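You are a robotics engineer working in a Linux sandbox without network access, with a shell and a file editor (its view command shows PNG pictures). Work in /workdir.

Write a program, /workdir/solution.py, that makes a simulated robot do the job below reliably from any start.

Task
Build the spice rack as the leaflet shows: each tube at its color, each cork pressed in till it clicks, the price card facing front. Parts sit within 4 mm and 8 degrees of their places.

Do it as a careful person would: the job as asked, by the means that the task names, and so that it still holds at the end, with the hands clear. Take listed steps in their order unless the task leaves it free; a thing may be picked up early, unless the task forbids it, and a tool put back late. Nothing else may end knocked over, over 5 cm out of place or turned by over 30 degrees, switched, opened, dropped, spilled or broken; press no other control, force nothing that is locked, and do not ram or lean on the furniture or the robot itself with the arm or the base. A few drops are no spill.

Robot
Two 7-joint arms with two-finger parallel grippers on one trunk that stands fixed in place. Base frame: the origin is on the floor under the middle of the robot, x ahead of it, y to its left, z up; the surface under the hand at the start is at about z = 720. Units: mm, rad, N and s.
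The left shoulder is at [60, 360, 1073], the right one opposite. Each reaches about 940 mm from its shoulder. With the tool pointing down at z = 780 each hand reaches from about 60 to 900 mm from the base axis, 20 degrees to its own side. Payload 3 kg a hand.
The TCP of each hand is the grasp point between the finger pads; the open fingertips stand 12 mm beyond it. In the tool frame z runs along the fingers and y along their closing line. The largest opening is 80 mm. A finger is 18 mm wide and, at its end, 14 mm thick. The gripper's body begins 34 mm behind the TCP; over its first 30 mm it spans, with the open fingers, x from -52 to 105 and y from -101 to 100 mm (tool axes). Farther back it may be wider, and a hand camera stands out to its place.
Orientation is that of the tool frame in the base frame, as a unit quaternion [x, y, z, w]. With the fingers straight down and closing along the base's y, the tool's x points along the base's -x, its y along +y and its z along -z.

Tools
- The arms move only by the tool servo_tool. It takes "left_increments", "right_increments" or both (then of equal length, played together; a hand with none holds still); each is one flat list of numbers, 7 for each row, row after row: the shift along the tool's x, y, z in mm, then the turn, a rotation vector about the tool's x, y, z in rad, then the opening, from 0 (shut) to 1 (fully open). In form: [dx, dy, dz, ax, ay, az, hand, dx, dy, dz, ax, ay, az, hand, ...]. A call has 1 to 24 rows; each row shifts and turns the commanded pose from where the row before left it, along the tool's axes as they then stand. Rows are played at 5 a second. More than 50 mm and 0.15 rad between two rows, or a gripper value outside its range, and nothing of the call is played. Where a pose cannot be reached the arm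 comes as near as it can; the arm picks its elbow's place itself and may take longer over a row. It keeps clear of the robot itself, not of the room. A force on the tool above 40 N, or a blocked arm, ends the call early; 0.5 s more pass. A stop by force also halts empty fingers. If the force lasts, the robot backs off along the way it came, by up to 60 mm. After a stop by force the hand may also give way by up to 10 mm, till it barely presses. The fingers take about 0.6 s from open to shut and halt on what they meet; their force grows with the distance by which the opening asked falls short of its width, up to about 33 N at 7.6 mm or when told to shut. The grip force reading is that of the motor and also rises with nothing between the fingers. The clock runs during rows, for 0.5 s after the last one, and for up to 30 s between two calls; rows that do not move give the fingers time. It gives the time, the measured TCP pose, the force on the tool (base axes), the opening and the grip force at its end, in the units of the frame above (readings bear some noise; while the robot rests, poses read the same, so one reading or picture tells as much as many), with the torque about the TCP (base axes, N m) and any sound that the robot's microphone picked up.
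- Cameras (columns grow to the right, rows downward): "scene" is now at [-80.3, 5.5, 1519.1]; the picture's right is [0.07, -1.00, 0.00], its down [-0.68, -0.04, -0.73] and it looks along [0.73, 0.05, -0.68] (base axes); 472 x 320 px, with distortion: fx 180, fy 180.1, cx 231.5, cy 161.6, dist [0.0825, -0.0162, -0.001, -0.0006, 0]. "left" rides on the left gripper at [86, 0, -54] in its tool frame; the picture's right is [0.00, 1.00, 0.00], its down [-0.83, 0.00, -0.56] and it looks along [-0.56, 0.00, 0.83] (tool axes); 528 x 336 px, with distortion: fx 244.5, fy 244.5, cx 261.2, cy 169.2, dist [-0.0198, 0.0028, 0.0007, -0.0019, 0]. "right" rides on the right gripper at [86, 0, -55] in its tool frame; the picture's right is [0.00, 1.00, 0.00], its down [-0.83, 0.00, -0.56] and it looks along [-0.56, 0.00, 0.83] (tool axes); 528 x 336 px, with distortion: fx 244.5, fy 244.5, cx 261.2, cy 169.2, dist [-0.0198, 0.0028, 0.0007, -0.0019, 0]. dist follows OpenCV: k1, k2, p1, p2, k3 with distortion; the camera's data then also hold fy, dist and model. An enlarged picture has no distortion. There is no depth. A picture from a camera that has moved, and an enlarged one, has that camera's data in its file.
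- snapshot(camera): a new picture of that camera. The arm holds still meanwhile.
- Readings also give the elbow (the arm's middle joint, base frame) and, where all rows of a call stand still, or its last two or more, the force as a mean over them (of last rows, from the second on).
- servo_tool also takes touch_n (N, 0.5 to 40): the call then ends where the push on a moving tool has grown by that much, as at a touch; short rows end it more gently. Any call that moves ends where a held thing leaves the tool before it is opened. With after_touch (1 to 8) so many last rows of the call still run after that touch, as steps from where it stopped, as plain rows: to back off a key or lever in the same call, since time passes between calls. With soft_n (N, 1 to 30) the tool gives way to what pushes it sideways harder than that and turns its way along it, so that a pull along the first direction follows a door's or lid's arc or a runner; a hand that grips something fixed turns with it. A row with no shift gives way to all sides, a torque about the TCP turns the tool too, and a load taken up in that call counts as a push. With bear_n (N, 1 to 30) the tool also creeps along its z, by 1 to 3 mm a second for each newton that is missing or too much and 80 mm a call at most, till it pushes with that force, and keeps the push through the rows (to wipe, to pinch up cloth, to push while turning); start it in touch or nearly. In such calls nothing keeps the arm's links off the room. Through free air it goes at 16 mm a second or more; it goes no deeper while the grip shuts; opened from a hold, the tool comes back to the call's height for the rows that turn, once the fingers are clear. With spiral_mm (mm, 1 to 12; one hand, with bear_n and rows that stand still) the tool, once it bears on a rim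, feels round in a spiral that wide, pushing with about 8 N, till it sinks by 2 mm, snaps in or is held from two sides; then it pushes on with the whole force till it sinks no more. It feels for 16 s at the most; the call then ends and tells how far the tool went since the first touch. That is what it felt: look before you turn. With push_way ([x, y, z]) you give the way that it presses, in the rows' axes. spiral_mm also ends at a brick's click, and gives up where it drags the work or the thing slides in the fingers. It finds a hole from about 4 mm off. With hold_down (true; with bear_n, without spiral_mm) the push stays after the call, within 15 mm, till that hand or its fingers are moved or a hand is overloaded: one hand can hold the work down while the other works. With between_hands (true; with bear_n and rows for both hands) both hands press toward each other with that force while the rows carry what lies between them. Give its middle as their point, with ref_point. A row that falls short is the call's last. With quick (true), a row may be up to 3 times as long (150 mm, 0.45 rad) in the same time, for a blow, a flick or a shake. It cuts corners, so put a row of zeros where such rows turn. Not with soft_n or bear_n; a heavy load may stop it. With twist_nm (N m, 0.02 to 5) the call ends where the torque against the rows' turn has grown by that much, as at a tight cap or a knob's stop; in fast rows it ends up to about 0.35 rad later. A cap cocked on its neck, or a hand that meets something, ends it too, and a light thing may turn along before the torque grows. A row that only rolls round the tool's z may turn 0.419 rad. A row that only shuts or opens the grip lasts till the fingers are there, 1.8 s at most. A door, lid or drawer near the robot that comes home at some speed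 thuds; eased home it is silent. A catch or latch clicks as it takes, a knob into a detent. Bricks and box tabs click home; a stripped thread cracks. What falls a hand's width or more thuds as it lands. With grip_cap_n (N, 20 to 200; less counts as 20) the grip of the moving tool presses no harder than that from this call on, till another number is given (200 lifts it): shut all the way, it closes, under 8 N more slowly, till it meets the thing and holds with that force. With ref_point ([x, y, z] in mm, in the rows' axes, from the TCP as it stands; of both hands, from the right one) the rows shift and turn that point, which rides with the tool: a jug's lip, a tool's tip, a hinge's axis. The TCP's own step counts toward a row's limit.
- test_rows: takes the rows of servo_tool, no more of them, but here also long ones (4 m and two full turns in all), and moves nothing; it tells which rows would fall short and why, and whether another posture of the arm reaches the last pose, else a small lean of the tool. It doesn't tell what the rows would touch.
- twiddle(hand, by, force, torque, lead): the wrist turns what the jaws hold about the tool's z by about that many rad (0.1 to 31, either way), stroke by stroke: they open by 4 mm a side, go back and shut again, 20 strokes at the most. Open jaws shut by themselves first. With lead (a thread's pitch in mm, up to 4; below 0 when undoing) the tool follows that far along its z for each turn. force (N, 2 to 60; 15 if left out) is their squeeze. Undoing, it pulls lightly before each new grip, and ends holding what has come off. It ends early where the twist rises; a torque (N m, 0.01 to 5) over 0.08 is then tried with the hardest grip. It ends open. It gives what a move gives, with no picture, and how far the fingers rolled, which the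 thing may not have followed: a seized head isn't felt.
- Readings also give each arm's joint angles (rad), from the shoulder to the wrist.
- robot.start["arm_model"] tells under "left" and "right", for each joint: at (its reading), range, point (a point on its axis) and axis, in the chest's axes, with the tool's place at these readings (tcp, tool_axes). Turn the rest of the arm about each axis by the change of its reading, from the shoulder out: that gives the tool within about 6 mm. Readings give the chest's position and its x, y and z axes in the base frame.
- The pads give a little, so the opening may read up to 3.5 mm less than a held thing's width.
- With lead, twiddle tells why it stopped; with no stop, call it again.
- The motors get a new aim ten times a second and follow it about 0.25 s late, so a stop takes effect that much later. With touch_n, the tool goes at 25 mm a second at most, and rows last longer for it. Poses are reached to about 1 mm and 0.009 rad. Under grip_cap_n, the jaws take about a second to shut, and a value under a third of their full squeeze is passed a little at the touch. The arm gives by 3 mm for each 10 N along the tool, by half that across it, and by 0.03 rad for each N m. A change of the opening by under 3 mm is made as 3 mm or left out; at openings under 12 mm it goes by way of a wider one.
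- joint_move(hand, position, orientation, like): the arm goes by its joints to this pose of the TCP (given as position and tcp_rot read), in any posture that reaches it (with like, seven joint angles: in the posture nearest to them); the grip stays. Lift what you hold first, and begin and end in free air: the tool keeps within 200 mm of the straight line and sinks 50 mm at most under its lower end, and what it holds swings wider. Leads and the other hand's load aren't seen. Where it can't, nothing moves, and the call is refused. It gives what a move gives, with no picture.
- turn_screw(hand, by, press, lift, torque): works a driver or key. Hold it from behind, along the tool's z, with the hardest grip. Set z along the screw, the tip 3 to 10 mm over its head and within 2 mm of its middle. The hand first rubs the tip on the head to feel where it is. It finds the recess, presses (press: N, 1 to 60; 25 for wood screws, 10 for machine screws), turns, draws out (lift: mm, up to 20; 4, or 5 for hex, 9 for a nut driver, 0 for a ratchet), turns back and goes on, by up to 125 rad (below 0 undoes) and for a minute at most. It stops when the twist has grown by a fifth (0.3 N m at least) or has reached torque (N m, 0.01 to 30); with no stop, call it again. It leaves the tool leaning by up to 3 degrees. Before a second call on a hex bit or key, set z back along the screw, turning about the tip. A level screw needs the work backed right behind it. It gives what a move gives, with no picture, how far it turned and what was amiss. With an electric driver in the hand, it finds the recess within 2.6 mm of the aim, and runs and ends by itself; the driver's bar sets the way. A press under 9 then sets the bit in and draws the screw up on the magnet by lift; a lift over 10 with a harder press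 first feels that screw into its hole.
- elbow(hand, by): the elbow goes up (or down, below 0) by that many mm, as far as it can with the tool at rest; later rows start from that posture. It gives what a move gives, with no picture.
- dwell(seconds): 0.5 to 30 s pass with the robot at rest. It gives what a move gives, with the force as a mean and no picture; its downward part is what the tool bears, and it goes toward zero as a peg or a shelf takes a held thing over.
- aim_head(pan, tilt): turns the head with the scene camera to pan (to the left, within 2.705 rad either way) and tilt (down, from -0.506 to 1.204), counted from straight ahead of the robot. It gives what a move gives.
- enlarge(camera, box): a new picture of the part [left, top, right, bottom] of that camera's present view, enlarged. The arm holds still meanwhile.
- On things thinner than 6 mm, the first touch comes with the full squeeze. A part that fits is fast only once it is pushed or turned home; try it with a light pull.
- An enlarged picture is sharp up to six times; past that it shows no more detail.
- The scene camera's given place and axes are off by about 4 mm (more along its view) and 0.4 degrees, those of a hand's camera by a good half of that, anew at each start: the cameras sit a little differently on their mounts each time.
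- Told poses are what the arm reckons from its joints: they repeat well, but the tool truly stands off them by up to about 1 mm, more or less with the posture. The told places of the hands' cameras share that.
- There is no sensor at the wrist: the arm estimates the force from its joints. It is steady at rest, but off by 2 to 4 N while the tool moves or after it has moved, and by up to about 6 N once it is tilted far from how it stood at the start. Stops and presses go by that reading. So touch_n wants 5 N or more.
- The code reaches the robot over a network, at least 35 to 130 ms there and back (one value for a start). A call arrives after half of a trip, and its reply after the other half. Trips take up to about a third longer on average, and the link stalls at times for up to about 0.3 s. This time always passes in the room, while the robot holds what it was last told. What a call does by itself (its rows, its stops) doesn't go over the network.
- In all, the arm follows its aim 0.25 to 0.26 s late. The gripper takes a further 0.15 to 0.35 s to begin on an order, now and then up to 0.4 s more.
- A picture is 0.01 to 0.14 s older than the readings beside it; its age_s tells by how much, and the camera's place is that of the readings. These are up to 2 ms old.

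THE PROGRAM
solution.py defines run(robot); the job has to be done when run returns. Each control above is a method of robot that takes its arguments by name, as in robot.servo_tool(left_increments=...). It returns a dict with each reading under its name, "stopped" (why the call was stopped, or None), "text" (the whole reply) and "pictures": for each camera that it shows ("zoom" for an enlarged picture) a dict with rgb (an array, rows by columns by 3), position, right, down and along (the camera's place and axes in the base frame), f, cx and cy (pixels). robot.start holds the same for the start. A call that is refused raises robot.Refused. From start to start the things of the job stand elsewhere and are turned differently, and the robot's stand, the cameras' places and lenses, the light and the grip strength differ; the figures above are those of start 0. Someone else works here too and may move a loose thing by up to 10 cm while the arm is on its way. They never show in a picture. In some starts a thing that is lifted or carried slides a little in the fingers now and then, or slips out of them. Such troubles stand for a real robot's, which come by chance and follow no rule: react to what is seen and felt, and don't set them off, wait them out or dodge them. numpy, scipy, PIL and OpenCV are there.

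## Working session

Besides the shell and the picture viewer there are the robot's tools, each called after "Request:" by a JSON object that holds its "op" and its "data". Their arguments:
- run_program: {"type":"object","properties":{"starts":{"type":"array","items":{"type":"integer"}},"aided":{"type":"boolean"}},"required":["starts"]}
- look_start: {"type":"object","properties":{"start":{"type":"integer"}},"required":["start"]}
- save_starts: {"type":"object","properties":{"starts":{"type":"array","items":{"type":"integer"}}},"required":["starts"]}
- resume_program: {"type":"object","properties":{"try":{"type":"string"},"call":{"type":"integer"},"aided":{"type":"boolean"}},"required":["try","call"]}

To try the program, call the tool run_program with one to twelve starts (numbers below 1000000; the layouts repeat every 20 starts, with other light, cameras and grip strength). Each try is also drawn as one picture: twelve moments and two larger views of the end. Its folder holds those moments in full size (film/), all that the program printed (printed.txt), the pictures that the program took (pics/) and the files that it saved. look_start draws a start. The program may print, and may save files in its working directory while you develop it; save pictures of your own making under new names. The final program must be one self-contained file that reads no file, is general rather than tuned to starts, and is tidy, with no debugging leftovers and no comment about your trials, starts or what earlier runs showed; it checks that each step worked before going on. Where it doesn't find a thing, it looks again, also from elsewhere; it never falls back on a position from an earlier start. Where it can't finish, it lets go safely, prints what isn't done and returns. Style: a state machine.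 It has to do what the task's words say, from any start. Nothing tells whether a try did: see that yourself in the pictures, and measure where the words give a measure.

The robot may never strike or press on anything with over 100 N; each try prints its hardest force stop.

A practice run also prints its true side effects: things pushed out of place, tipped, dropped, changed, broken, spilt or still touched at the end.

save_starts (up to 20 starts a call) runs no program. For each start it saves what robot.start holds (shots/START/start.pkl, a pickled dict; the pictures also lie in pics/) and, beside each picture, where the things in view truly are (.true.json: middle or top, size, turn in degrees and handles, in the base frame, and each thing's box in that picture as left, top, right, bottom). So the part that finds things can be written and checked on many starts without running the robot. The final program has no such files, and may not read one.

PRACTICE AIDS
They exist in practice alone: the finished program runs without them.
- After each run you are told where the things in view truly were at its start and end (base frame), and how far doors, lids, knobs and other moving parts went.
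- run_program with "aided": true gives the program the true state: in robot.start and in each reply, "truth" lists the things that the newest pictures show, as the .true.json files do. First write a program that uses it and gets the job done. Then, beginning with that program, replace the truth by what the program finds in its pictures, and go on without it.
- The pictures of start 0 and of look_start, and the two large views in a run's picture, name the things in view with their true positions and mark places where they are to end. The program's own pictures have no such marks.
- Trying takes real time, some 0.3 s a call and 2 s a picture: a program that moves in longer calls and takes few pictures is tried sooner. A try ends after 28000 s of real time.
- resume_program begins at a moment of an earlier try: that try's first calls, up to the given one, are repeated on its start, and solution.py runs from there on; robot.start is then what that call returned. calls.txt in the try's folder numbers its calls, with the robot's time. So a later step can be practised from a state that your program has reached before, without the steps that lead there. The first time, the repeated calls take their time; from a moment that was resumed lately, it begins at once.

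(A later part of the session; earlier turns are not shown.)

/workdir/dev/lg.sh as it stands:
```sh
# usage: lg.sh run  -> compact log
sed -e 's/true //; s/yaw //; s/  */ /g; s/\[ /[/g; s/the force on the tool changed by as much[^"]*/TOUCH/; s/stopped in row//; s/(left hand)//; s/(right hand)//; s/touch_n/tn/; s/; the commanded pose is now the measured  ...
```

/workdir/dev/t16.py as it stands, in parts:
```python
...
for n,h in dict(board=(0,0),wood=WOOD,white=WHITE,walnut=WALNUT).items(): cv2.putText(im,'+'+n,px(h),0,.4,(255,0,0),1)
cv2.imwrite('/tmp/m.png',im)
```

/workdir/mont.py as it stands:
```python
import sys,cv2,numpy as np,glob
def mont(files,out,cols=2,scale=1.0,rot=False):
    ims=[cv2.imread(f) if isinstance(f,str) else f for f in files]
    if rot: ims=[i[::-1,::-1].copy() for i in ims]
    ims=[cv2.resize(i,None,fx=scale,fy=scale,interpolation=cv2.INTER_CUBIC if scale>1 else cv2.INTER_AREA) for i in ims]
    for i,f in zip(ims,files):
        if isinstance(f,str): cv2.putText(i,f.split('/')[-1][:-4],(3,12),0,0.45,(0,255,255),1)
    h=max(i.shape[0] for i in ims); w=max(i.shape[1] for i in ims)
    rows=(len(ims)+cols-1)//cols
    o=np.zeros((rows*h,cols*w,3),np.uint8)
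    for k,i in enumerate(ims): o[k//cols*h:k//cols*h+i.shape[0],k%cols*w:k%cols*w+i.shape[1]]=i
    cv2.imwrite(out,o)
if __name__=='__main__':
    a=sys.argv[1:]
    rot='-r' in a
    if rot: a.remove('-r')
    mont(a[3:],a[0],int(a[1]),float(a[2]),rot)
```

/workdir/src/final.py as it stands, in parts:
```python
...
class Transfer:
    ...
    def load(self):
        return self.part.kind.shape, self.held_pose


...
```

```bash
cd /workdir; python3 dev/sm.py 030 2>/dev/null | cut -c1-330
```

```text
030_start27
ticket 0 
endl y223 #48: h(-8,21,12) spiral[-0.8,0.2,-9.5] in0.7 
redl y156 #120: h(-18,38,30) spiral[0.1,0.3,-1.1] in-2.1 
creaml y88 #167: TROUBLE carry stopped in row 7 (left hand): the held thing left the tool; the commanded pose is now the measur RACK0.7 search -> CHOOSE call 196 
creaml y89 #196: h(-18,37,31) spiral[0.8,0.3,-0.6] in-1.4 
purplel y-47 #288: h(-19,38,30) spiral[-0.5,-0.2,-1.0] in-3.4 
corkr y-156 #372: h(-5,12,30) spiral[0.9,1.5,-9.9] in-1.2 
corkr y89 #412: h(-8,14,36) in1.5 click INJECT rack offset 
corkr y41 #435: h(-5,14,30)PUT_BACK h(-5,14,30) in1.5 RACK15.9 search -> CHOOSE call 484 
cardr y72 #569: #578 UNWIND right [0.494, -0.218, -0.421 h(-9,13,45) in0.2 end 1090.5 calls 599
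030_start28
ticket 4 
endl y-81 #30: h(-0,16,40) spiral[-1.2,-0.1,-9.6] in0.7 
raill y71 #74: TROUBLE carry stopped in row 4 (left hand): the held thing left the tool; the commanded pose is now the measur RACK0.6 search -> CHOOSE call 105 
yellowl y190 #123: h(-18,38,30) spiral[1.3,-3.3,-11.8] in-1.6 
brownl y54 #214: h(-18,38,30) INJECT lost above goal RACK0.3 search -> CHOOSE call 255 
pinkl y20 #255: h(-19,37,30) spiral[-1.6,0.7,-0.8] in-2.1 
corkr y-156 #349: h(-5,13,30) INJECT lost above goal RACK2.0 search -> CHOOSE call 386 
corkr y-157 #407: TROUBLE carry stopped in row 7 (right hand): the held thing left the tool; the commanded pose is now the measu RACK2.4 search -> CHOOSE call 441 
corkr y-157 #441: h(-5,12,30) spiral[1.9,2.7,-10.0] in1.8 
corkl y123 #462: TROUBLE grasp the fingers met something at the cork call 470 RACK2.3 search -> CHOOSE call 492 
corkl y122 #492: TROUBLE grasp the fingers met something at the cork call 497 RACK0.7 search -> CHOOSE call 523 
corkl y123 #523: TROUBLE grasp the fingers met something at the cork call 528 RACK0.2 search -> CHOOSE call 550 
corkl y123 #550: TROUBLE grasp the fingers met something at the cork call 555 RACK0.3 search -> CHOOSE call 577 end 1131.3 calls 577
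030_start29
ticket 5 
endl y-82 #30: h(-3,18,40) INJECT put back h(-2,18,40) in0.9 RACK0.1 search -> CHOOSE call 77 
endl y222 #97: h(-8,22,12) spiral[-0.9,0.7,-9.8] in0.4 
raill y70 #121: h(-1,4,25) INJECT put back h(-1,4,25) in0.9 RACK0.1 search -> CHOOSE call 170 
greenl y121 #236: h(-19,38,30) INJECT put back h(-19,38,30) in0.8 RACK0.1 search -> CHOOSE call 284 
cardr y70 #625: #634 UNWIND right [-0.501, -0.234, 0.555 h(-9,12,45) INJECT put back h(-9,12,45) in1.4 #654 UNWIND right [-0.499, -0.201, 0.559 RACK0.3 search -> CHOOSE call 673 
cardr y70 #673: h(-8,13,45) in-0.2 end 1171.7 calls 698
030_start30
ticket 3 
endl y-82 #30: h(-2,19,40) spiral[-2.1,3.2,-0.2] in1.0 
endl y222 #53: h(-4,25,12) spiral[2.1,2.9,-11.0] in-1.2 
raill y70 #74: h(-1,4,25) spiral[5.3,2.7,0.2] MISS15.9 h(-1,4,26) spiral[-0.7,0.4,-9.9] in-0.1 
greenl y121 #154: h(-18,38,29) spiral[-1.5,0.1,-9.1] in0.2 
blackl y-15 #245: h(-18,37,30) spiral[0.2,-0.1,-9.1] in0.3 
purplel y-49 #269: h(-19,38,30) spiral[-2.8,-0.6,-9.7] in-0.3 
corkr y87 #396: h(-7,13,36) in3.2 INJECT deaf click TAMPFalse BAD RACK2.2 search -> CHOOSE call 445 TAMPFalse 
corkr y-13 #500: h(-7,14,30) in2.1 INJECT deaf click TAMPFalse BAD RACK0.3 search -> CHOOSE call 551 TAMPFalse 
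cardr y72 #579: #588 UNWIND right [0.443, -0.211, -0.372 h(-10,15,45) in0.3 end 1070.2 calls 606
030_start31
ticket 2 
corkr y-155 #289: h(-6,13,30) TROUBLE insert stopped in row 7 (right hand): the held thing left the tool; the commanded pose is now the meas RACK0.2 search -> CHOOSE call 326 
corkl y156 #326: h(-7,14,30) in1.5 INJECT lost at mouth RACK0.2 search -> CHOOSE call 372 TAMPTrue 
corkr y88 #426: TROUBLE carry stopped in row 4 (right hand): the held thing left the tool; the commanded pose is now the measu RACK0.5 search -> CHOOSE call 457 
corkr y19 #499: h(-6,14,30) in1.5 INJECT lost at mouth RACK0.5 search -> CHOOSE call 540 
cardr y71 #601: #610 UNWIND right [0.417, -0.211, -0.346 h(-12,17,45) in1.3 end 1147.2 calls 630
030_start32
ticket 1 
endl y222 #51: h(-9,20,12) spiral[-1.0,-0.5,-10.0] in0.8 
creaml y87 #169: h(-14,27,30) spiral[0.1,0.7,-1.1] MISS75.4 h(-19,36,30) in-0.8 
corkl y189 #299: h(-6,14,30) in1.4 click INJECT rack offset 
corkl y164 #339: h(-5,13,30)PUT_BACK h(-2,10,47) spiral[1.1,0.2,-6.8] MISS14.8 h(-6,11,47) spiral[-0.3,0.6,-4.1] in2.9 RACK10.1 search -> CHOOSE call 399 
cardr y71 #556: h(-9,15,43) in0.5 end 987.3 calls 581
```

```bash
cd /workdir; sh dev/lg.sh 030_start28 | grep -n -A70 "INJECT lost above goal" | tail -75 | cut -c1-210 | head -60
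```

```text
121- fit95 TUBE v[98, 99] s=0.52/0.79 at [824.4 190.2 784.3] d [1.1 0.1 -1. ] [-0. -0. -0.] [816.0, 204.0, 871.0] 63.0 tilt 0 err [8.4 -13.8 -86.7] 0.8s
122- hold [-7.8 0.2 15.7] pitch 30.0 -> INSERT
123- #346 t639 l {'tn': 7.0} [824.7, 190.8, 855.8] F[0.0, -0.4, 2.0] gap 22.6 [" 7 : TOUCH"]
124- insert -> PRESS short 1.0 clicked False [825.0, 191.0, 838.0] 63.0 tilt 0 err [0.2 -1.2 0.3]
125- #347 t642 l {'tn': 22} [824.3, 191.9, 854.2] F[-0.8, 1.2, 3.3] gap 22.6 ['heard: snap', " 10 : TOUCH"]
126- press -> RELEASE short -0.6 clicked True [825.0, 192.0, 837.0] 64.0 tilt 1 err [-0.1 -1.2 -0.3]
127- verify OK
128-== cork right -> [746.4 -156.4 744.9] call 349 t645
129- fit96 CORK v[100] s=0.70/1.00 at [813.4 -154.7 744.9] d [-0.3 -1.4 0.1] [0. 0. -0.] [747.0, -207.0, 744.0] 90.0 tilt 0 err [66.4 52.3 0.9] 0.4s
130- fit97 CORK v[101, 102] s=0.59/0.99 at [746.8 -155.6 781.9] d [1.6 0.1 -1.6] [0. 0. 0.] [747.0, -207.0, 744.0] 90.0 tilt 0 err [-0.2 51.4 37.9] 0.5s
131- fit98 CORK v[101, 102] s=0.61/1.00 at [746.9 -155.7 782.4] d [4.2 0.2 -0.7] [0. -9.8 0. ] [747.0, -207.0, 744.0] 90.0 tilt 0 err [-0.1 51.3 38.4] 0.3s
132- hold [-5.1 0.1 12.9] pitch 30.0 -> INSERT
133: INJECT lost above goal
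134- recover -> CHOOSE call 365
135- RACK moved 2.0 to [814.1 71.7 738.3] 
136- search -> CHOOSE call 386
137-== cork left -> [826.1 156.7 837.3] call 386 t715
138- fit104 CORK v[111] s=0.66/1.00 at [745.7 -157.1 744.7] d [-0.7 -3. -0. ] [0. 0. 0.] [747.0, -207.0, 744.0] 90.0 tilt 0 err [-1.3 49.9 0.7] 0.3s
139- fit106 CORK v[113, 114] s=0.60/0.99 at [817.2 169.5 870.9] d [-0.8 0.1 0.7] [0. -0. 0.] [824.0, 191.0, 837.0] 64.0 tilt 0 err [-6.8 -21.5 33.9] 0.8s
140- fit107 CORK v[113, 114] s=0.60/0.99 at [817.2 169.5 870.9] d [-0.8 0.2 0.7] [0. -0.2 0. ] [824.0, 191.0, 837.0] 64.0 tilt 0 err [-6.8 -21.5 33.9] 0.3s
141- fit108 TUBE v[113, 114] s=0.52/0.88 at [824.1 155.4 784.9] d [-2. -1.3 -0.4] [0. 0. 0.] [824.0, 191.0, 837.0] 64.0 tilt 0 err [0.1 -35.6 -52.1] 0.6s
142- hold [-6.7 0.1 14.7] pitch 30.0 -> INSERT
143- #404 t749 l {'tn': 7.0} [823.6, 156.1, 854.8] F[-1.1, 1.2, 2.1] gap 22.9 [" 7 : TOUCH"]
144- insert -> PRESS short 1.4 clicked False [824.0, 191.0, 837.0] 64.0 tilt 0 err [0.4 -36.3 1.7]
145- #405 t752 l {'tn': 22} [824.4, 157.4, 850.8] F[-0.7, 0.3, 1.8] gap 22.9 ['heard: snap', " 11 : TOUCH"]
146- press -> RELEASE short -2.6 clicked True [824.0, 191.0, 837.0] 64.0 tilt 0 err [1.3 -35.1 -2.3]
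147- verify OK
148-== cork right -> [745.7 -157.1 744.7] call 407 t755
149- fit109 CORK v[115] s=0.69/1.00 at [813.5 -206.4 744.9] d [-0.1 -1. 0. ] [0. 0. -0.] [747.0, -207.0, 744.0] 90.0 tilt 0 err [66.5 0.6 0.9] 0.4s
150- #418 t779 r {} [744.4, -157.7, 807.6] F[-0.5, 1.2, 0.7] gap 0.0 [' 7 : the held thing left the tool']
151- TROUBLE carry  7 : the held thing left the tool call 418
152- recover -> CHOOSE call 420
153- RACK moved 2.4 to [811.7 71.7 738.3] 
154- fit115 CORK v[116, 117, 118, 119, 120, 121, 122, 123] s=0.29/0.05 at [822.9 123. 837.4] d [-0.6 0.2 -4.8] [0. -0. -0.] 0.4s
155- search -> CHOOSE call 441
156-== cork right -> [745.7 -157.1 744.7] call 441 t824
157- fit116 CORK v[124] s=0.70/1.00 at [748.3 -206.5 744.9] d [-0.1 -0.7 0.1] [0. 0. 0.] [747.0, -207.0, 744.0] 90.0 tilt 0 err [1.3 0.5 0.9] 0.3s
158- fit117 CORK v[125, 126] s=0.62/1.00 at [746.7 -156.5 781.2] d [1.6 0. -1.4] [0. 0. 0.] [745.0, -157.0, 778.0] 109.0 tilt 0 err [1.7 0.5 3.2] 0.4s
159- fit118 CORK v[125, 126] s=0.66/0.99 at [746.7 -156.5 781.6] d [3.2 0. -1. ] [-0. -5.9 -0. ] [745.0, -157.0, 778.0] 109.0 tilt 0 err [1.7 0.5 3.6] 0.2s
160- hold [-4.6 0. 12.5] pitch 30.0 -> INSERT
161- #457 t854 r {'tn': 7.0} [743.8, -158.6, 770.0] F[1.2, 0.5, 0.3] gap 22.9 [" 4 : TOUCH"]
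162- #458 t859 r {'spiral_mm': 4, 'bear_n': 8} [746.1, -155.7, 759.6] F[1.3, 0.0, 2.3] gap 22.9 ['the right: [1.9, 2.7, -10.0]', ' 2 : it sank and bears again, or is held from two sides']
163- insert -> RELEASE short 1.8 clicked False [746.0, -155.0, 744.0] 109.0 tilt 0 err [2. 0.7 2.5]
164- fit119 CORK v[127, 128] s=0.72/1.00 at [747.6 -154.5 747. ] d [0.5 3.1 -2.7] [0. 0. 0.] [746.0, -155.0, 744.0] 109.0 tilt 0 err [1.6 0.5 3. ] 0.5s
165- verify OK
166-== cork left -> [823.5 122.8 837.3] call 462 t862
167- fit120 CORK v[129] s=0.67/1.00 at [746.1 -156.2 746.9] d [-0.5 -2.2 -0.1] [0. 0. -0.] [746.0, -155.0, 744.0] 109.0 tilt 0 err [0.1 -1.2 2.9] 0.3s
168- #470 t882 l {'tn': 10} [744.7, -155.9, 770.6] F[-1.2, 1.3, 2.3] gap 40.0 [" 10 : TOUCH"]
169- TROUBLE grasp the fingers met something at the cork call 470
170- recover -> CHOOSE call 472
171- RACK moved 2.3 to [814. 71.3 738.3] 
172- search -> CHOOSE call 492
173-== cork left -> [826.1 122.3 837.3] call 492 t926
174- fit126 CORK v[138] s=0.69/1.00 at [745.1 -156. 743. ] d [-0.6 -2.6 0. ] [0. 0. -0.] [746.0, -155.0, 744.0] 109.0 tilt 0 err [-0.9 -1. -1. ] 0.3s
175- #497 t945 l {'tn': 10} [744.9, -155.4, 770.0] F[-1.1, 0.2, 0.6] gap 40.0 [" 10 : TOUCH"]
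176- TROUBLE grasp the fingers met something at the cork call 497
177- recover -> CHOOSE call 499
178- RACK moved 0.7 to [813.4 71.6 738.3] 
179- search -> CHOOSE call 523
180-== cork left -> [825.2 122.7 837.3] call 523 t1007
```

```bash
cd /workdir; cat dev/ld.py; ls runs/030_start28*/ runs/030_start28*/pics | head -40; grep -n "left the tool" runs/030_*/log.txt | grep "#" | cut -c1-220
```

```text
import sys,pickle,time,glob
sys.path.insert(0,'/workdir')
exec(open('/workdir/src/final.py').read())
from mont import mont
np.set_printoptions(precision=2,suppress=True,linewidth=200)
def img(p): return cv2.imdecode(p['jpg'],1)
class Data:
    def __init__(s,run):
        s.dir=glob.glob(f'/workdir/runs/{run}*')[0]; s.d=pickle.load(open(s.dir+'/data.pkl','rb')); s.pics=s.d['pics']; s.fits=s.d['fits']; s.base=s.d['base']
        s.cams={h:Camera(c,b) for h,(c,b) in s.d['cams'].items()}
    def view(s,i):
        p=s.pics[i]; v=View(dict(p,rgb=img(p)[...,::-1]),s.cams[p['side']],p.get('trim',np.eye(4))@p['hands'][p['side']=='right'][1],[(hand_shape(g),T) for g,T in p['hands']]); v.index=i; v.img=img(p); return v
    def matcher(s,k):
        f=s.fits[k]; return Matcher(globals()[f['shape']],f['colour'],[s.view(i) for i in f['views']],f['floor'],[(globals()[n],p) for n,p in f['others']])
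    def show(s,k,pose=None):
        m=s.matcher(k); ims=[draw(v,m.shape,s.fits[k]['out'] if pose is None else pose,m.floor,m.others) for v in m.views]
        for im in ims: cv2.putText(im,f"{k} {s.fits[k]['state']} {s.fits[k]['score']:.2f}",(3,14),0,.5,(0,255,255),1)
        return ims
def draw(view,shape,pose,floor=-np.inf,others=(),im=None,col=(255,0,255)):
    if im is None: im=view.img.copy()
    o=view.outline(shape,pose,floor,others)
    for u,r in zip(view.project(place(pose,o[:,:3])),o):
        cv2.circle(im,tuple(np.round(u).astype(int).tolist()),1,col if r[6:].any() else (255,255,0),-1)
    return im
def told(p): return frame(p['position'],Rotation.from_matrix(np.transpose([p[k] for k in('right','down','along')])).as_matrix())
def recal(D,told_axes=False):
    for h,c in D.cams.items():
        p=next(p for p in D.pics if p['side']==h); c.mount=inv(p['hands'][h=='right'][1])@told(p)
    if told_axes:
        M=turn((-26.8,-26.8,87.08))
        for p in D.pics: p['hands'][p['side']=='right'][1][:3,:3]=(told(p)@inv(M))[:3,:3]
        for c in D.cams.values(): c.mount[:3,:3]=M[:3,:3]
    sv=[D.view(i) for i,p in enumerate(D.pics) if p['state']=='survey'][2:14]
    centre_camera(D.cams['left'],sv[4:8]); centre_camera(D.cams['right'],sv[8:12])
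    old=D.base; D.base=calibrate(list(D.cams.values()),sv,D.base); return old
runs/030_start28/:
calls.txt
data.pkl
film
film.png
log.txt
pics
printed.txt
solution.py

runs/030_start28/pics:
000_left.json
000_left.png
000_right.json
000_right.png
000_scene.json
000_scene.png
004_zoom.json
004_zoom.png
005_zoom.json
005_zoom.png
006_zoom.json
006_zoom.png
008_zoom.json
008_zoom.png
012_zoom.json
012_zoom.png
013_zoom.json
013_zoom.png
016_zoom.json
016_zoom.png
018_zoom.json
018_zoom.png
020_zoom.json
020_zoom.png
023_zoom.json
023_zoom.png
028_zoom.json
028_zoom.png
030_zoom.json
runs/030_start27/log.txt:135:    #175 t319 l {} [763.2, 444.9, 853.8] F[1.1, 2.9, -3.7] gap 0.0 ['stopped in row 7 (left hand): the held thing left the tool; the commanded pose is now the measured one']
runs/030_start28/log.txt:80:    #84 t157 l {} [677.1, 70.8, 840.0] F[-0.7, 0.5, 0.1] gap 41.4 ['stopped in row 4 (left hand): the held thing left the tool; the commanded pose is now the measured one']
runs/030_start28/log.txt:270:    #418 t779 r {} [744.4, -157.7, 807.6] F[-0.5, 1.2, 0.7] gap 0.0 ['stopped in row 7 (right hand): the held thing left the tool; the commanded pose is now the measured one']
runs/030_start31/log.txt:222:    #303 t524 r {'touch_n': 12} [745.7, -155.6, 772.2] F[0.3, -1.5, 1.2] gap 0.0 ['stopped in row 7 (right hand): the held thing left the tool; the commanded pose is now the measured one']
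runs/030_start31/log.txt:288:    #436 t796 r {} [744.9, -207.8, 901.4] F[-0.7, 0.2, 0.6] gap 0.0 ['stopped in row 4 (right hand): the held thing left the tool; the commanded pose is now the measured one']
```

```bash
cd /workdir; cat > dev/pic.py <<'EOF'
# usage: pic.py run i j k ... -> /tmp/m.png
import sys,pickle,glob,cv2,numpy as np
d=pickle.load(open(glob.glob(f'/workdir/runs/{sys.argv[1]}*')[0]+'/data.pkl','rb'))
ims=[]
for i in map(int,sys.argv[2:]):
    im=cv2.imdecode(d['pics'][i]['jpg'],1); im=cv2.resize(im,(660,420)); cv2.putText(im,f"{i} {d['pics'][i]['side']} {d['pics'][i]['state']}",(5,20),0,0.6,(0,0,255),2); ims.append(im)
while len(ims)%2: ims.append(0*ims[0])
cv2.imwrite('/tmp/m.png',np.vstack([np.hstack(ims[i:i+2]) for i in range(0,len(ims),2)]))
EOF
python3 dev/pic.py 030_start28 120 121 124 129
```

```text
(no output)
```

View /tmp/m.png

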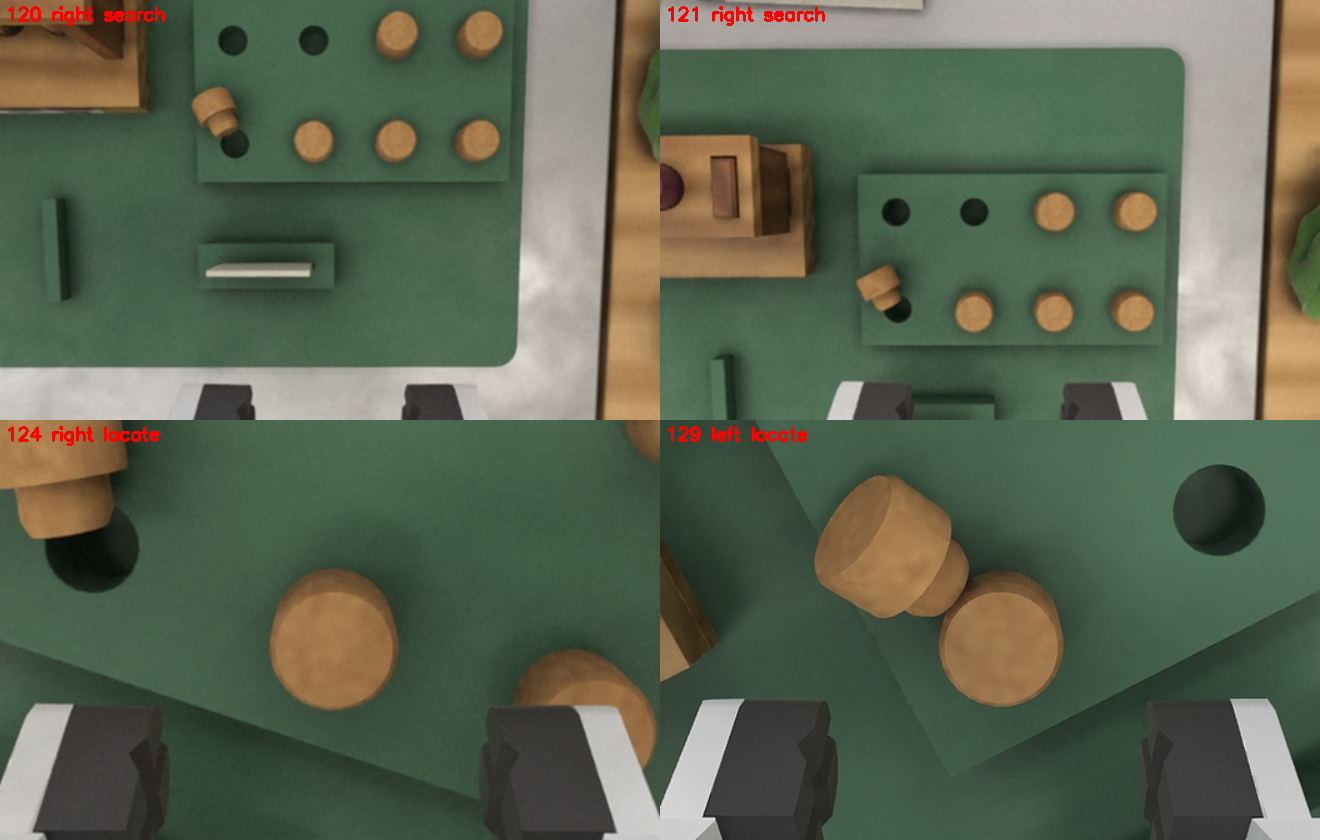

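```bash
cd /workdir; cat src/x_drop.py; for r in 1 2 3; do grep -v "^ *#\|fit\|part\|places" runs/025_start$r/log.txt | cut -c1-260 | head -40; done; python3 - <<'EOF'
import pickle
s=pickle.load(open('/workdir/shots/1000/start.pkl','rb'))
for k in ('at','range'): print(k,s['arm_model']['left'][k]); print(k,s['arm_model']['right'][k])
EOF
```

```text
# practice: drop parts on purpose, to get pictures of fallen parts
import os as _os
def _ticket():
    for i in range(100):
        try: _os.mkdir(f"/tmp/ticket{i}"); return i
        except FileExistsError: pass
def run(robot):
    b = Builder(_Spy(robot)); n = _ticket(); rng = np.random.default_rng(n)
    _log("ticket", n)
    try:
        b.survey()
        for name, k, h, far in [("end", 0, 40, 0), ("end", 1, 80, 0), ("rail", 0, 50, 0), ("yellow", 0, 70, 0), ("green", 0, 120, 0), ("brown", 0, 125, 0.4), ("cream", 0, 125, 0.25),
                                ("cork", 7, 40, 0), ("cork", 6, 80, 0), ("cork", 5, 120, 0), ("cork", 4, 120, 0.4), ("card", 0, 45, 0)]:
            goal = [p for p in b.places if p.name == name][k]
            b.job = job = b.plan([p for p in b.parts if p.name == name and p.pose is not None], goal)
            if job is None or b.locate() is not State.GRASP: _log("SKIP", name); continue
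            try:
                b.grasp(); arm = job.arm
                arm.go(raised(arm.aim, h), 30)
                if far: arm.go(frame(far * (spot(job.seat) - spot(job.pick)) * (1, 1, 0)) @ arm.aim)
                arm.grip(job.part.kind.width + 6); arm.play(arm.PAUSE * 2)
                arm.go(raised(arm.aim, 40))
                b.look(arm)
                _log("DROP", name, h, far, spot(job.pick), [(t["centre"], t["yaw"], t["tilt"]) for t in _G["truth"] if {"end": "rack end"}.get(name, name) in t["name"]])
            except Trouble as e:
                _log("DROPTROUBLE", name, e); b.recover()
        _G["state"] = "search"
        for arm in b.arms: b.stand_by(arm)
        for arm in b.arms: b.scan(arm)
    except Exception: print(_tb.format_exc()[-120:]); _log(_tb.format_exc())
    import resource; _log("memory", resource.getrusage(resource.RUSAGE_SELF).ru_maxrss // 1024)
    _pk.dump(dict(pics=_PICS, fits=_FITS, cams={a.side: (a.camera.mount, a.camera.board) for a in b.arms}, base=b.base, parts=[(p.name, p.pose, p.home and p.home.pose) for p in b.parts]), open("data.pkl", "wb"))
ticket 0
base (array([812.7,  70.4, 737.6]), [-0.01, 0.02, -0.07]) [[85.5, -2.3, -56.2], [83.7, 0.4, -51.1]]
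== end left -> [824.5 -81.6 771.7] call 30 t50
DROP end 40 0 [672.6 305.5 765.5] [([672.0, 304.0, 767.0], -90.0, 0), ([672.0, 375.0, 767.0], -90.0, 0)]
== end left -> [824.8 222.4 771.6] call 41 t90
DROP end 80 0 [672.5 375.3 765.4] [([672.0, 304.0, 767.0], -90.0, 0), ([673.0, 376.0, 767.0], -91.0, 0)]
== rail left -> [824.7  70.4 800.6] call 53 t106
DROP rail 50 0 [677.8  69.9 744.7] [([677.0, 70.0, 745.0], -90.0, 0)]
== yellow left -> [824.8 189.4 784.6] call 65 t128
DROPTROUBLE yellow stopped in row 4 (left hand): the held thing left the tool; the commanded pose is now the measured one
  recover -> CHOOSE call 76
== green left -> [824.7 121.4 784.6] call 76 t150
DROP green 120 0 [857.5 289.1 778.2] [([858.0, 289.0, 779.0], -90.0, 0)]
== brown left -> [824.6  53.4 784.6] call 87 t164
DROP brown 125 0.4 [767.7 289.1 778.2] [([790.0, 194.0, 797.0], -89.0, 0)]
== cream left -> [824.7  87.4 784.6] call 99 t180
DROP cream 125 0.25 [767.5 445.4 778.2] [([820.0, 391.0, 766.0], -46.0, 90)]
== cork right -> [824.5 -48.6 836.7] call 111 t197
DROP cork 40 0 [ 812.3 -206.8  743.8] [([747.0, -155.0, 744.0], 90.0, 0), ([747.0, -207.0, 744.0], 90.0, 0), ([747.0, -259.0, 744.0], 90.0, 0), ([747.0, -311.0, 744.0], 90.0, 0)]
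== cork right -> [824.6 -14.6 836.6] call 123 t219
DROP cork 80 0 [ 812.4 -258.7  743.8] [([747.0, -155.0, 744.0], 90.0, 0), ([747.0, -207.0, 744.0], 90.0, 0), ([747.0, -259.0, 744.0], 90.0, 0), ([747.0, -311.0, 744.0], 90.0, 0)]
== cork right -> [824.6  19.4 836.6] call 135 t235
DROP cork 120 0 [ 812.2 -155.   743.8] [([747.0, -155.0, 744.0], 90.0, 0), ([747.0, -207.0, 744.0], 90.0, 0), ([747.0, -259.0, 744.0], 90.0, 0), ([747.0, -311.0, 744.0], 90.0, 0)]
== cork right -> [824.7  53.4 836.6] call 147 t250
DROP cork 120 0.4 [ 747.2 -154.6  743.8] [([778.0, -72.0, 759.0], 90.0, 0), ([747.0, -207.0, 744.0], 90.0, 0), ([747.0, -259.0, 744.0], 90.0, 0), ([747.0, -311.0, 744.0], 90.0, 0)]
== card right -> [782.7  70.4 759.6] call 159 t267
DROP card 45 0 [ 667.3 -174.8  755.4] [([667.0, -175.0, 754.0], -90.0, 0)]
Traceback (most recent call last):
  File "solution.py", line 1396, in run
    for arm in b.arms: b.scan(arm)
                       ~~~~~~^^^^^
  File "solution.py", line 834, in scan
    views = [self.look_down(arm, middle + half * (ahead, aside * arm.sign, 0), (heading + swing) * arm.sign, height)
             ~~~~~~~~~~~~~~^^^^^^^^^^^^^^^^^^^^^^^^^^^^^^^^^^^^^^^^^^^^^^^^^^^^^^^^^^^^^^^^^^^^^^^^^^^^^^^^^^^^^^^^^
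  File "solution.py", line 826, in look_down
    self.travel(arm, pose)
    ~~~~~~~~~~~^^^^^^^^^^^
  File "solution.py", line 816, in travel
    arm.travel(target, self.board + 165)
    ~~~~~~~~~~^^^^^^^^^^^^^^^^^^^^^^^^^^
ticket 2
base (array([811.9,  70.4, 737.5]), [-0.02, 0.01, 0.08]) [[87.1, -0.7, -58.5], [85.3, -0.3, -57.3]]
== end left -> [824.1 -81.5 771.5] call 29 t47
DROP end 40 0 [672.3 305.2 766.1] [([672.0, 305.0, 767.0], -90.0, 0), ([672.0, 375.0, 767.0], -90.0, 0)]
== end left -> [823.7 222.5 771.4] call 41 t88
DROP end 80 0 [671.9 375.4 766. ] [([672.0, 305.0, 767.0], -90.0, 0), ([625.0, 340.0, 745.0], 0.0, 107)]
== rail left -> [823.9  70.5 800.5] call 53 t104
DROP rail 50 0 [676.9  70.1 744.7] [([677.0, 70.0, 745.0], -90.0, 0)]
== yellow left -> [823.7 189.5 784.4] call 65 t126
DROP yellow 70 0 [857.  393.1 777.9] [([810.0, 419.0, 766.0], 23.0, 90)]
== green left -> [823.8 121.5 784.4] call 78 t149
DROP green 120 0 [856.6 289.2 777.9] [([857.0, 289.0, 779.0], -90.0, 0)]
== brown left -> [823.9  53.5 784.5] call 89 t163
DROP brown 125 0.4 [766.8 289.2 777.8] [([786.0, 242.0, 763.0], -28.0, 83)]
== cream left -> [823.8  87.5 784.5] call 101 t178
DROP cream 125 0.25 [766.6 445.2 777.9] [([823.0, 387.0, 766.0], 179.0, 90)]
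== cork right -> [824.  -48.5 836.5] call 113 t195
DROP cork 40 0 [ 747.1 -154.8  743.3] [([747.0, -155.0, 744.0], 90.0, 0), ([747.0, -207.0, 744.0], 90.0, 0), ([747.0, -259.0, 744.0], 90.0, 0), ([747.0, -311.0, 744.0], 90.0, 0)]
== cork right -> [824.  -14.5 836.5] call 126 t218
DROP cork 80 0 [ 812.4 -206.6  743.3] [([747.0, -155.0, 744.0], 90.0, 0), ([747.0, -207.0, 744.0], 90.0, 0), ([747.0, -259.0, 744.0], 90.0, 0), ([747.0, -311.0, 744.0], 90.0, 0)]
== cork right -> [824.   19.5 836.5] call 138 t234
DROP cork 120 0 [ 812.3 -154.7  743.3] [([747.0, -155.0, 744.0], 90.0, 0), ([747.0, -207.0, 744.0], 90.0, 0), ([747.0, -259.0, 744.0], 90.0, 0), ([747.0, -311.0, 744.0], 90.0, 0)]
== cork right -> [823.9  53.5 836.5] call 150 t249
DROP cork 120 0.4 [ 747.3 -206.8  743.3] [([747.0, -155.0, 744.0], 90.0, 0), ([773.0, -273.0, 754.0], 179.0, 90), ([747.0, -259.0, 744.0], 90.0, 0), ([747.0, -311.0, 744.0], 90.0, 0)]
== card right -> [781.9  70.4 759.5] call 162 t265
DROP card 45 0 [ 667.6 -175.2  755.7] [([668.0, -175.0, 754.0], -90.0, 1)]
Traceback (most recent call last):
  File "solution.py", line 1396, in run
    for arm in b.arms: b.scan(arm)
                       ~~~~~~^^^^^
  File "solution.py", line 834, in scan
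    views = [self.look_down(arm, middle + half * (ahead, aside * arm.sign, 0), (heading + swing) * arm.sign, height)
             ~~~~~~~~~~~~~~^^^^^^^^^^^^^^^^^^^^^^^^^^^^^^^^^^^^^^^^^^^^^^^^^^^^^^^^^^^^^^^^^^^^^^^^^^^^^^^^^^^^^^^^^
  File "solution.py", line 826, in look_down
    self.travel(arm, pose)
    ~~~~~~~~~~~^^^^^^^^^^^
  File "solution.py", line 816, in travel
    arm.travel(target, self.board + 165)
    ~~~~~~~~~~^^^^^^^^^^^^^^^^^^^^^^^^^^
  File "solution.py", line 660, in travel
ticket 1
base (array([812.4,  70.1, 737.6]), [-0.01, 0.01, -0.06]) [[87.2, 1.4, -58.0], [88.4, 0.5, -58.0]]
== end left -> [824.2 -81.9 771.6] call 31 t52
DROP end 40 0 [672.4 304.8 765.8] [([672.0, 305.0, 767.0], -90.0, 0), ([672.0, 375.0, 767.0], -90.0, 0)]
== end left -> [824.5 222.1 771.5] call 43 t92
DROP end 80 0 [669.9 375.  765.9] [([672.0, 305.0, 767.0], -90.0, 0), ([672.0, 375.0, 767.0], -90.0, 0)]
== rail left -> [824.4  70.1 800.6] call 55 t107
DROP rail 50 0 [676.9  69.7 744.7] [([677.0, 70.0, 745.0], -90.0, 0)]
== yellow left -> [824.5 189.1 784.5] call 67 t129
DROP yellow 70 0 [857.3 392.7 778.7] [([857.0, 392.0, 779.0], -90.0, 0)]
== green left -> [824.4 121.1 784.5] call 80 t153
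DROP green 120 0 [857.3 288.8 778.7] [([856.0, 289.0, 779.0], -91.0, 0)]
== brown left -> [824.4  53.1 784.6] call 91 t168
DROP brown 125 0.4 [767.4 288.9 778.7] [([790.0, 195.0, 797.0], -90.0, 0)]
== cream left -> [824.4  87.1 784.6] call 103 t184
DROP cream 125 0.25 [767.4 445.  778.8] [([837.0, 405.0, 766.0], -57.0, 90)]
== cork right -> [824.3 -48.9 836.6] call 115 t200
DROP cork 40 0 [ 812.1 -207.2  743.3] [([747.0, -155.0, 744.0], 90.0, 0), ([747.0, -207.0, 744.0], 90.0, 0), ([747.0, -259.0, 744.0], 90.0, 0), ([747.0, -311.0, 744.0], 90.0, 0)]
== cork right -> [824.3 -14.9 836.6] call 127 t222
DROP cork 80 0 [ 747.2 -155.1  743.3] [([747.0, -155.0, 744.0], 90.0, 0), ([747.0, -207.0, 744.0], 90.0, 0), ([747.0, -259.0, 744.0], 90.0, 0), ([747.0, -311.0, 744.0], 90.0, 0)]
== cork right -> [824.3  19.1 836.6] call 139 t238
DROP cork 120 0 [ 812.1 -155.2  743.3] [([747.0, -155.0, 744.0], 90.0, 0), ([747.0, -207.0, 744.0], 90.0, 0), ([747.0, -259.0, 744.0], 90.0, 0), ([747.0, -311.0, 744.0], 90.0, 0)]
== cork right -> [824.4  53.1 836.6] call 151 t254
DROP cork 120 0.4 [ 812.3 -259.   743.3] [([747.0, -155.0, 744.0], 90.0, 0), ([747.0, -207.0, 744.0], 90.0, 0), ([747.0, -259.0, 744.0], 90.0, 0), ([747.0, -311.0, 744.0], 90.0, 0)]
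== card right -> [782.4  70.1 759.6] call 163 t270
DROP card 45 0 [ 666.9 -174.9  755.2] [([667.0, -175.0, 754.0], -90.0, 0)]
Traceback (most recent call last):
  File "solution.py", line 1396, in run
    for arm in b.arms: b.scan(arm)
                       ~~~~~~^^^^^
  File "solution.py", line 834, in scan
    views = [self.look_down(arm, middle + half * (ahead, aside * arm.sign, 0), (heading + swing) * arm.sign, height)
             ~~~~~~~~~~~~~~^^^^^^^^^^^^^^^^^^^^^^^^^^^^^^^^^^^^^^^^^^^^^^^^^^^^^^^^^^^^^^^^^^^^^^^^^^^^^^^^^^^^^^^^^
  File "solution.py", line 826, in look_down
    self.travel(arm, pose)
    ~~~~~~~~~~~^^^^^^^^^^^
  File "solution.py", line 816, in travel
    arm.travel(target, self.board + 165)
    ~~~~~~~~~~^^^^^^^^^^^^^^^^^^^^^^^^^^
  File "solution.py", line 660, in travel
at [-0.01239, -0.41678, 0.09111, 2.61834, 0.04398, 0.93742, 0.04136]
at [0.3187, 0.24644, 0.08412, 1.80205, -0.02234, 1.09415, 0.4105]
range [[-2.86234, 2.86234], [-1.72788, 1.72788], [-2.86234, 2.86234], [0.10472, 3.03687], [-2.86234, 2.86234], [-0.57596, 3.12414], [-3.64774, 2.07694]]
range [[-2.86234, 2.86234], [-1.72788, 1.72788], [-2.86234, 2.86234], [0.10472, 3.03687], [-2.86234, 2.86234], [-0.57596, 3.12414], [-3.64774, 2.07694]]
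```

```bash
cd /workdir; python3 - <<'EOF'
import pickle,glob
for r in ('025_start1','025_start2','025_start3','030_start28'):
    d=pickle.load(open(glob.glob(f'runs/{r}*')[0]+'/data.pkl','rb'))
    print(r,[(i,p['side'][0]) for i,p in enumerate(d['pics']) if p['state']=='search'][-24:])
    t=[p for p in d['pics'] if p['state']=='search'][-1]['truth']
    print([(x['name'][:6],x['centre'],x['yaw'],x['tilt']) for x in t if x['tilt']>3])
EOF
python3 dev/pic.py 025_start2 39 40 41 42 2>&1 | tail -1
```

```text
025_start1 [(38, 'l'), (39, 'l'), (40, 'l'), (41, 'l'), (42, 'r')]
[('cream ', [820.0, 392.0, 766.0], -46.0, 90)]
025_start2 [(39, 'l'), (40, 'l'), (41, 'l'), (42, 'l'), (43, 'r')]
[('dark r', [624.0, 340.0, 745.0], 0.0, 106), ('yellow', [782.0, 416.0, 766.0], 20.0, 90), ('cream ', [823.0, 388.0, 766.0], 179.0, 90), ('brown ', [786.0, 242.0, 763.0], -28.0, 83), ('cork s', [773.0, -273.0, 754.0], 179.0, 90)]
025_start3 [(39, 'l'), (40, 'l'), (41, 'l'), (42, 'l'), (43, 'r')]
[('cream ', [837.0, 405.0, 766.0], -57.0, 90)]
030_start28 [(139, 'l'), (140, 'l'), (141, 'l'), (142, 'l'), (143, 'r'), (144, 'r'), (145, 'r'), (146, 'r'), (148, 'l'), (149, 'l'), (150, 'l'), (151, 'l'), (152, 'r'), (153, 'r'), (154, 'r'), (155, 'r'), (157, 'l'), (158, 'l'), (159, 'l'), (160, 'l'), (161, 'r'), (162, 'r'), (163, 'r'), (164, 'r')]
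[]
```

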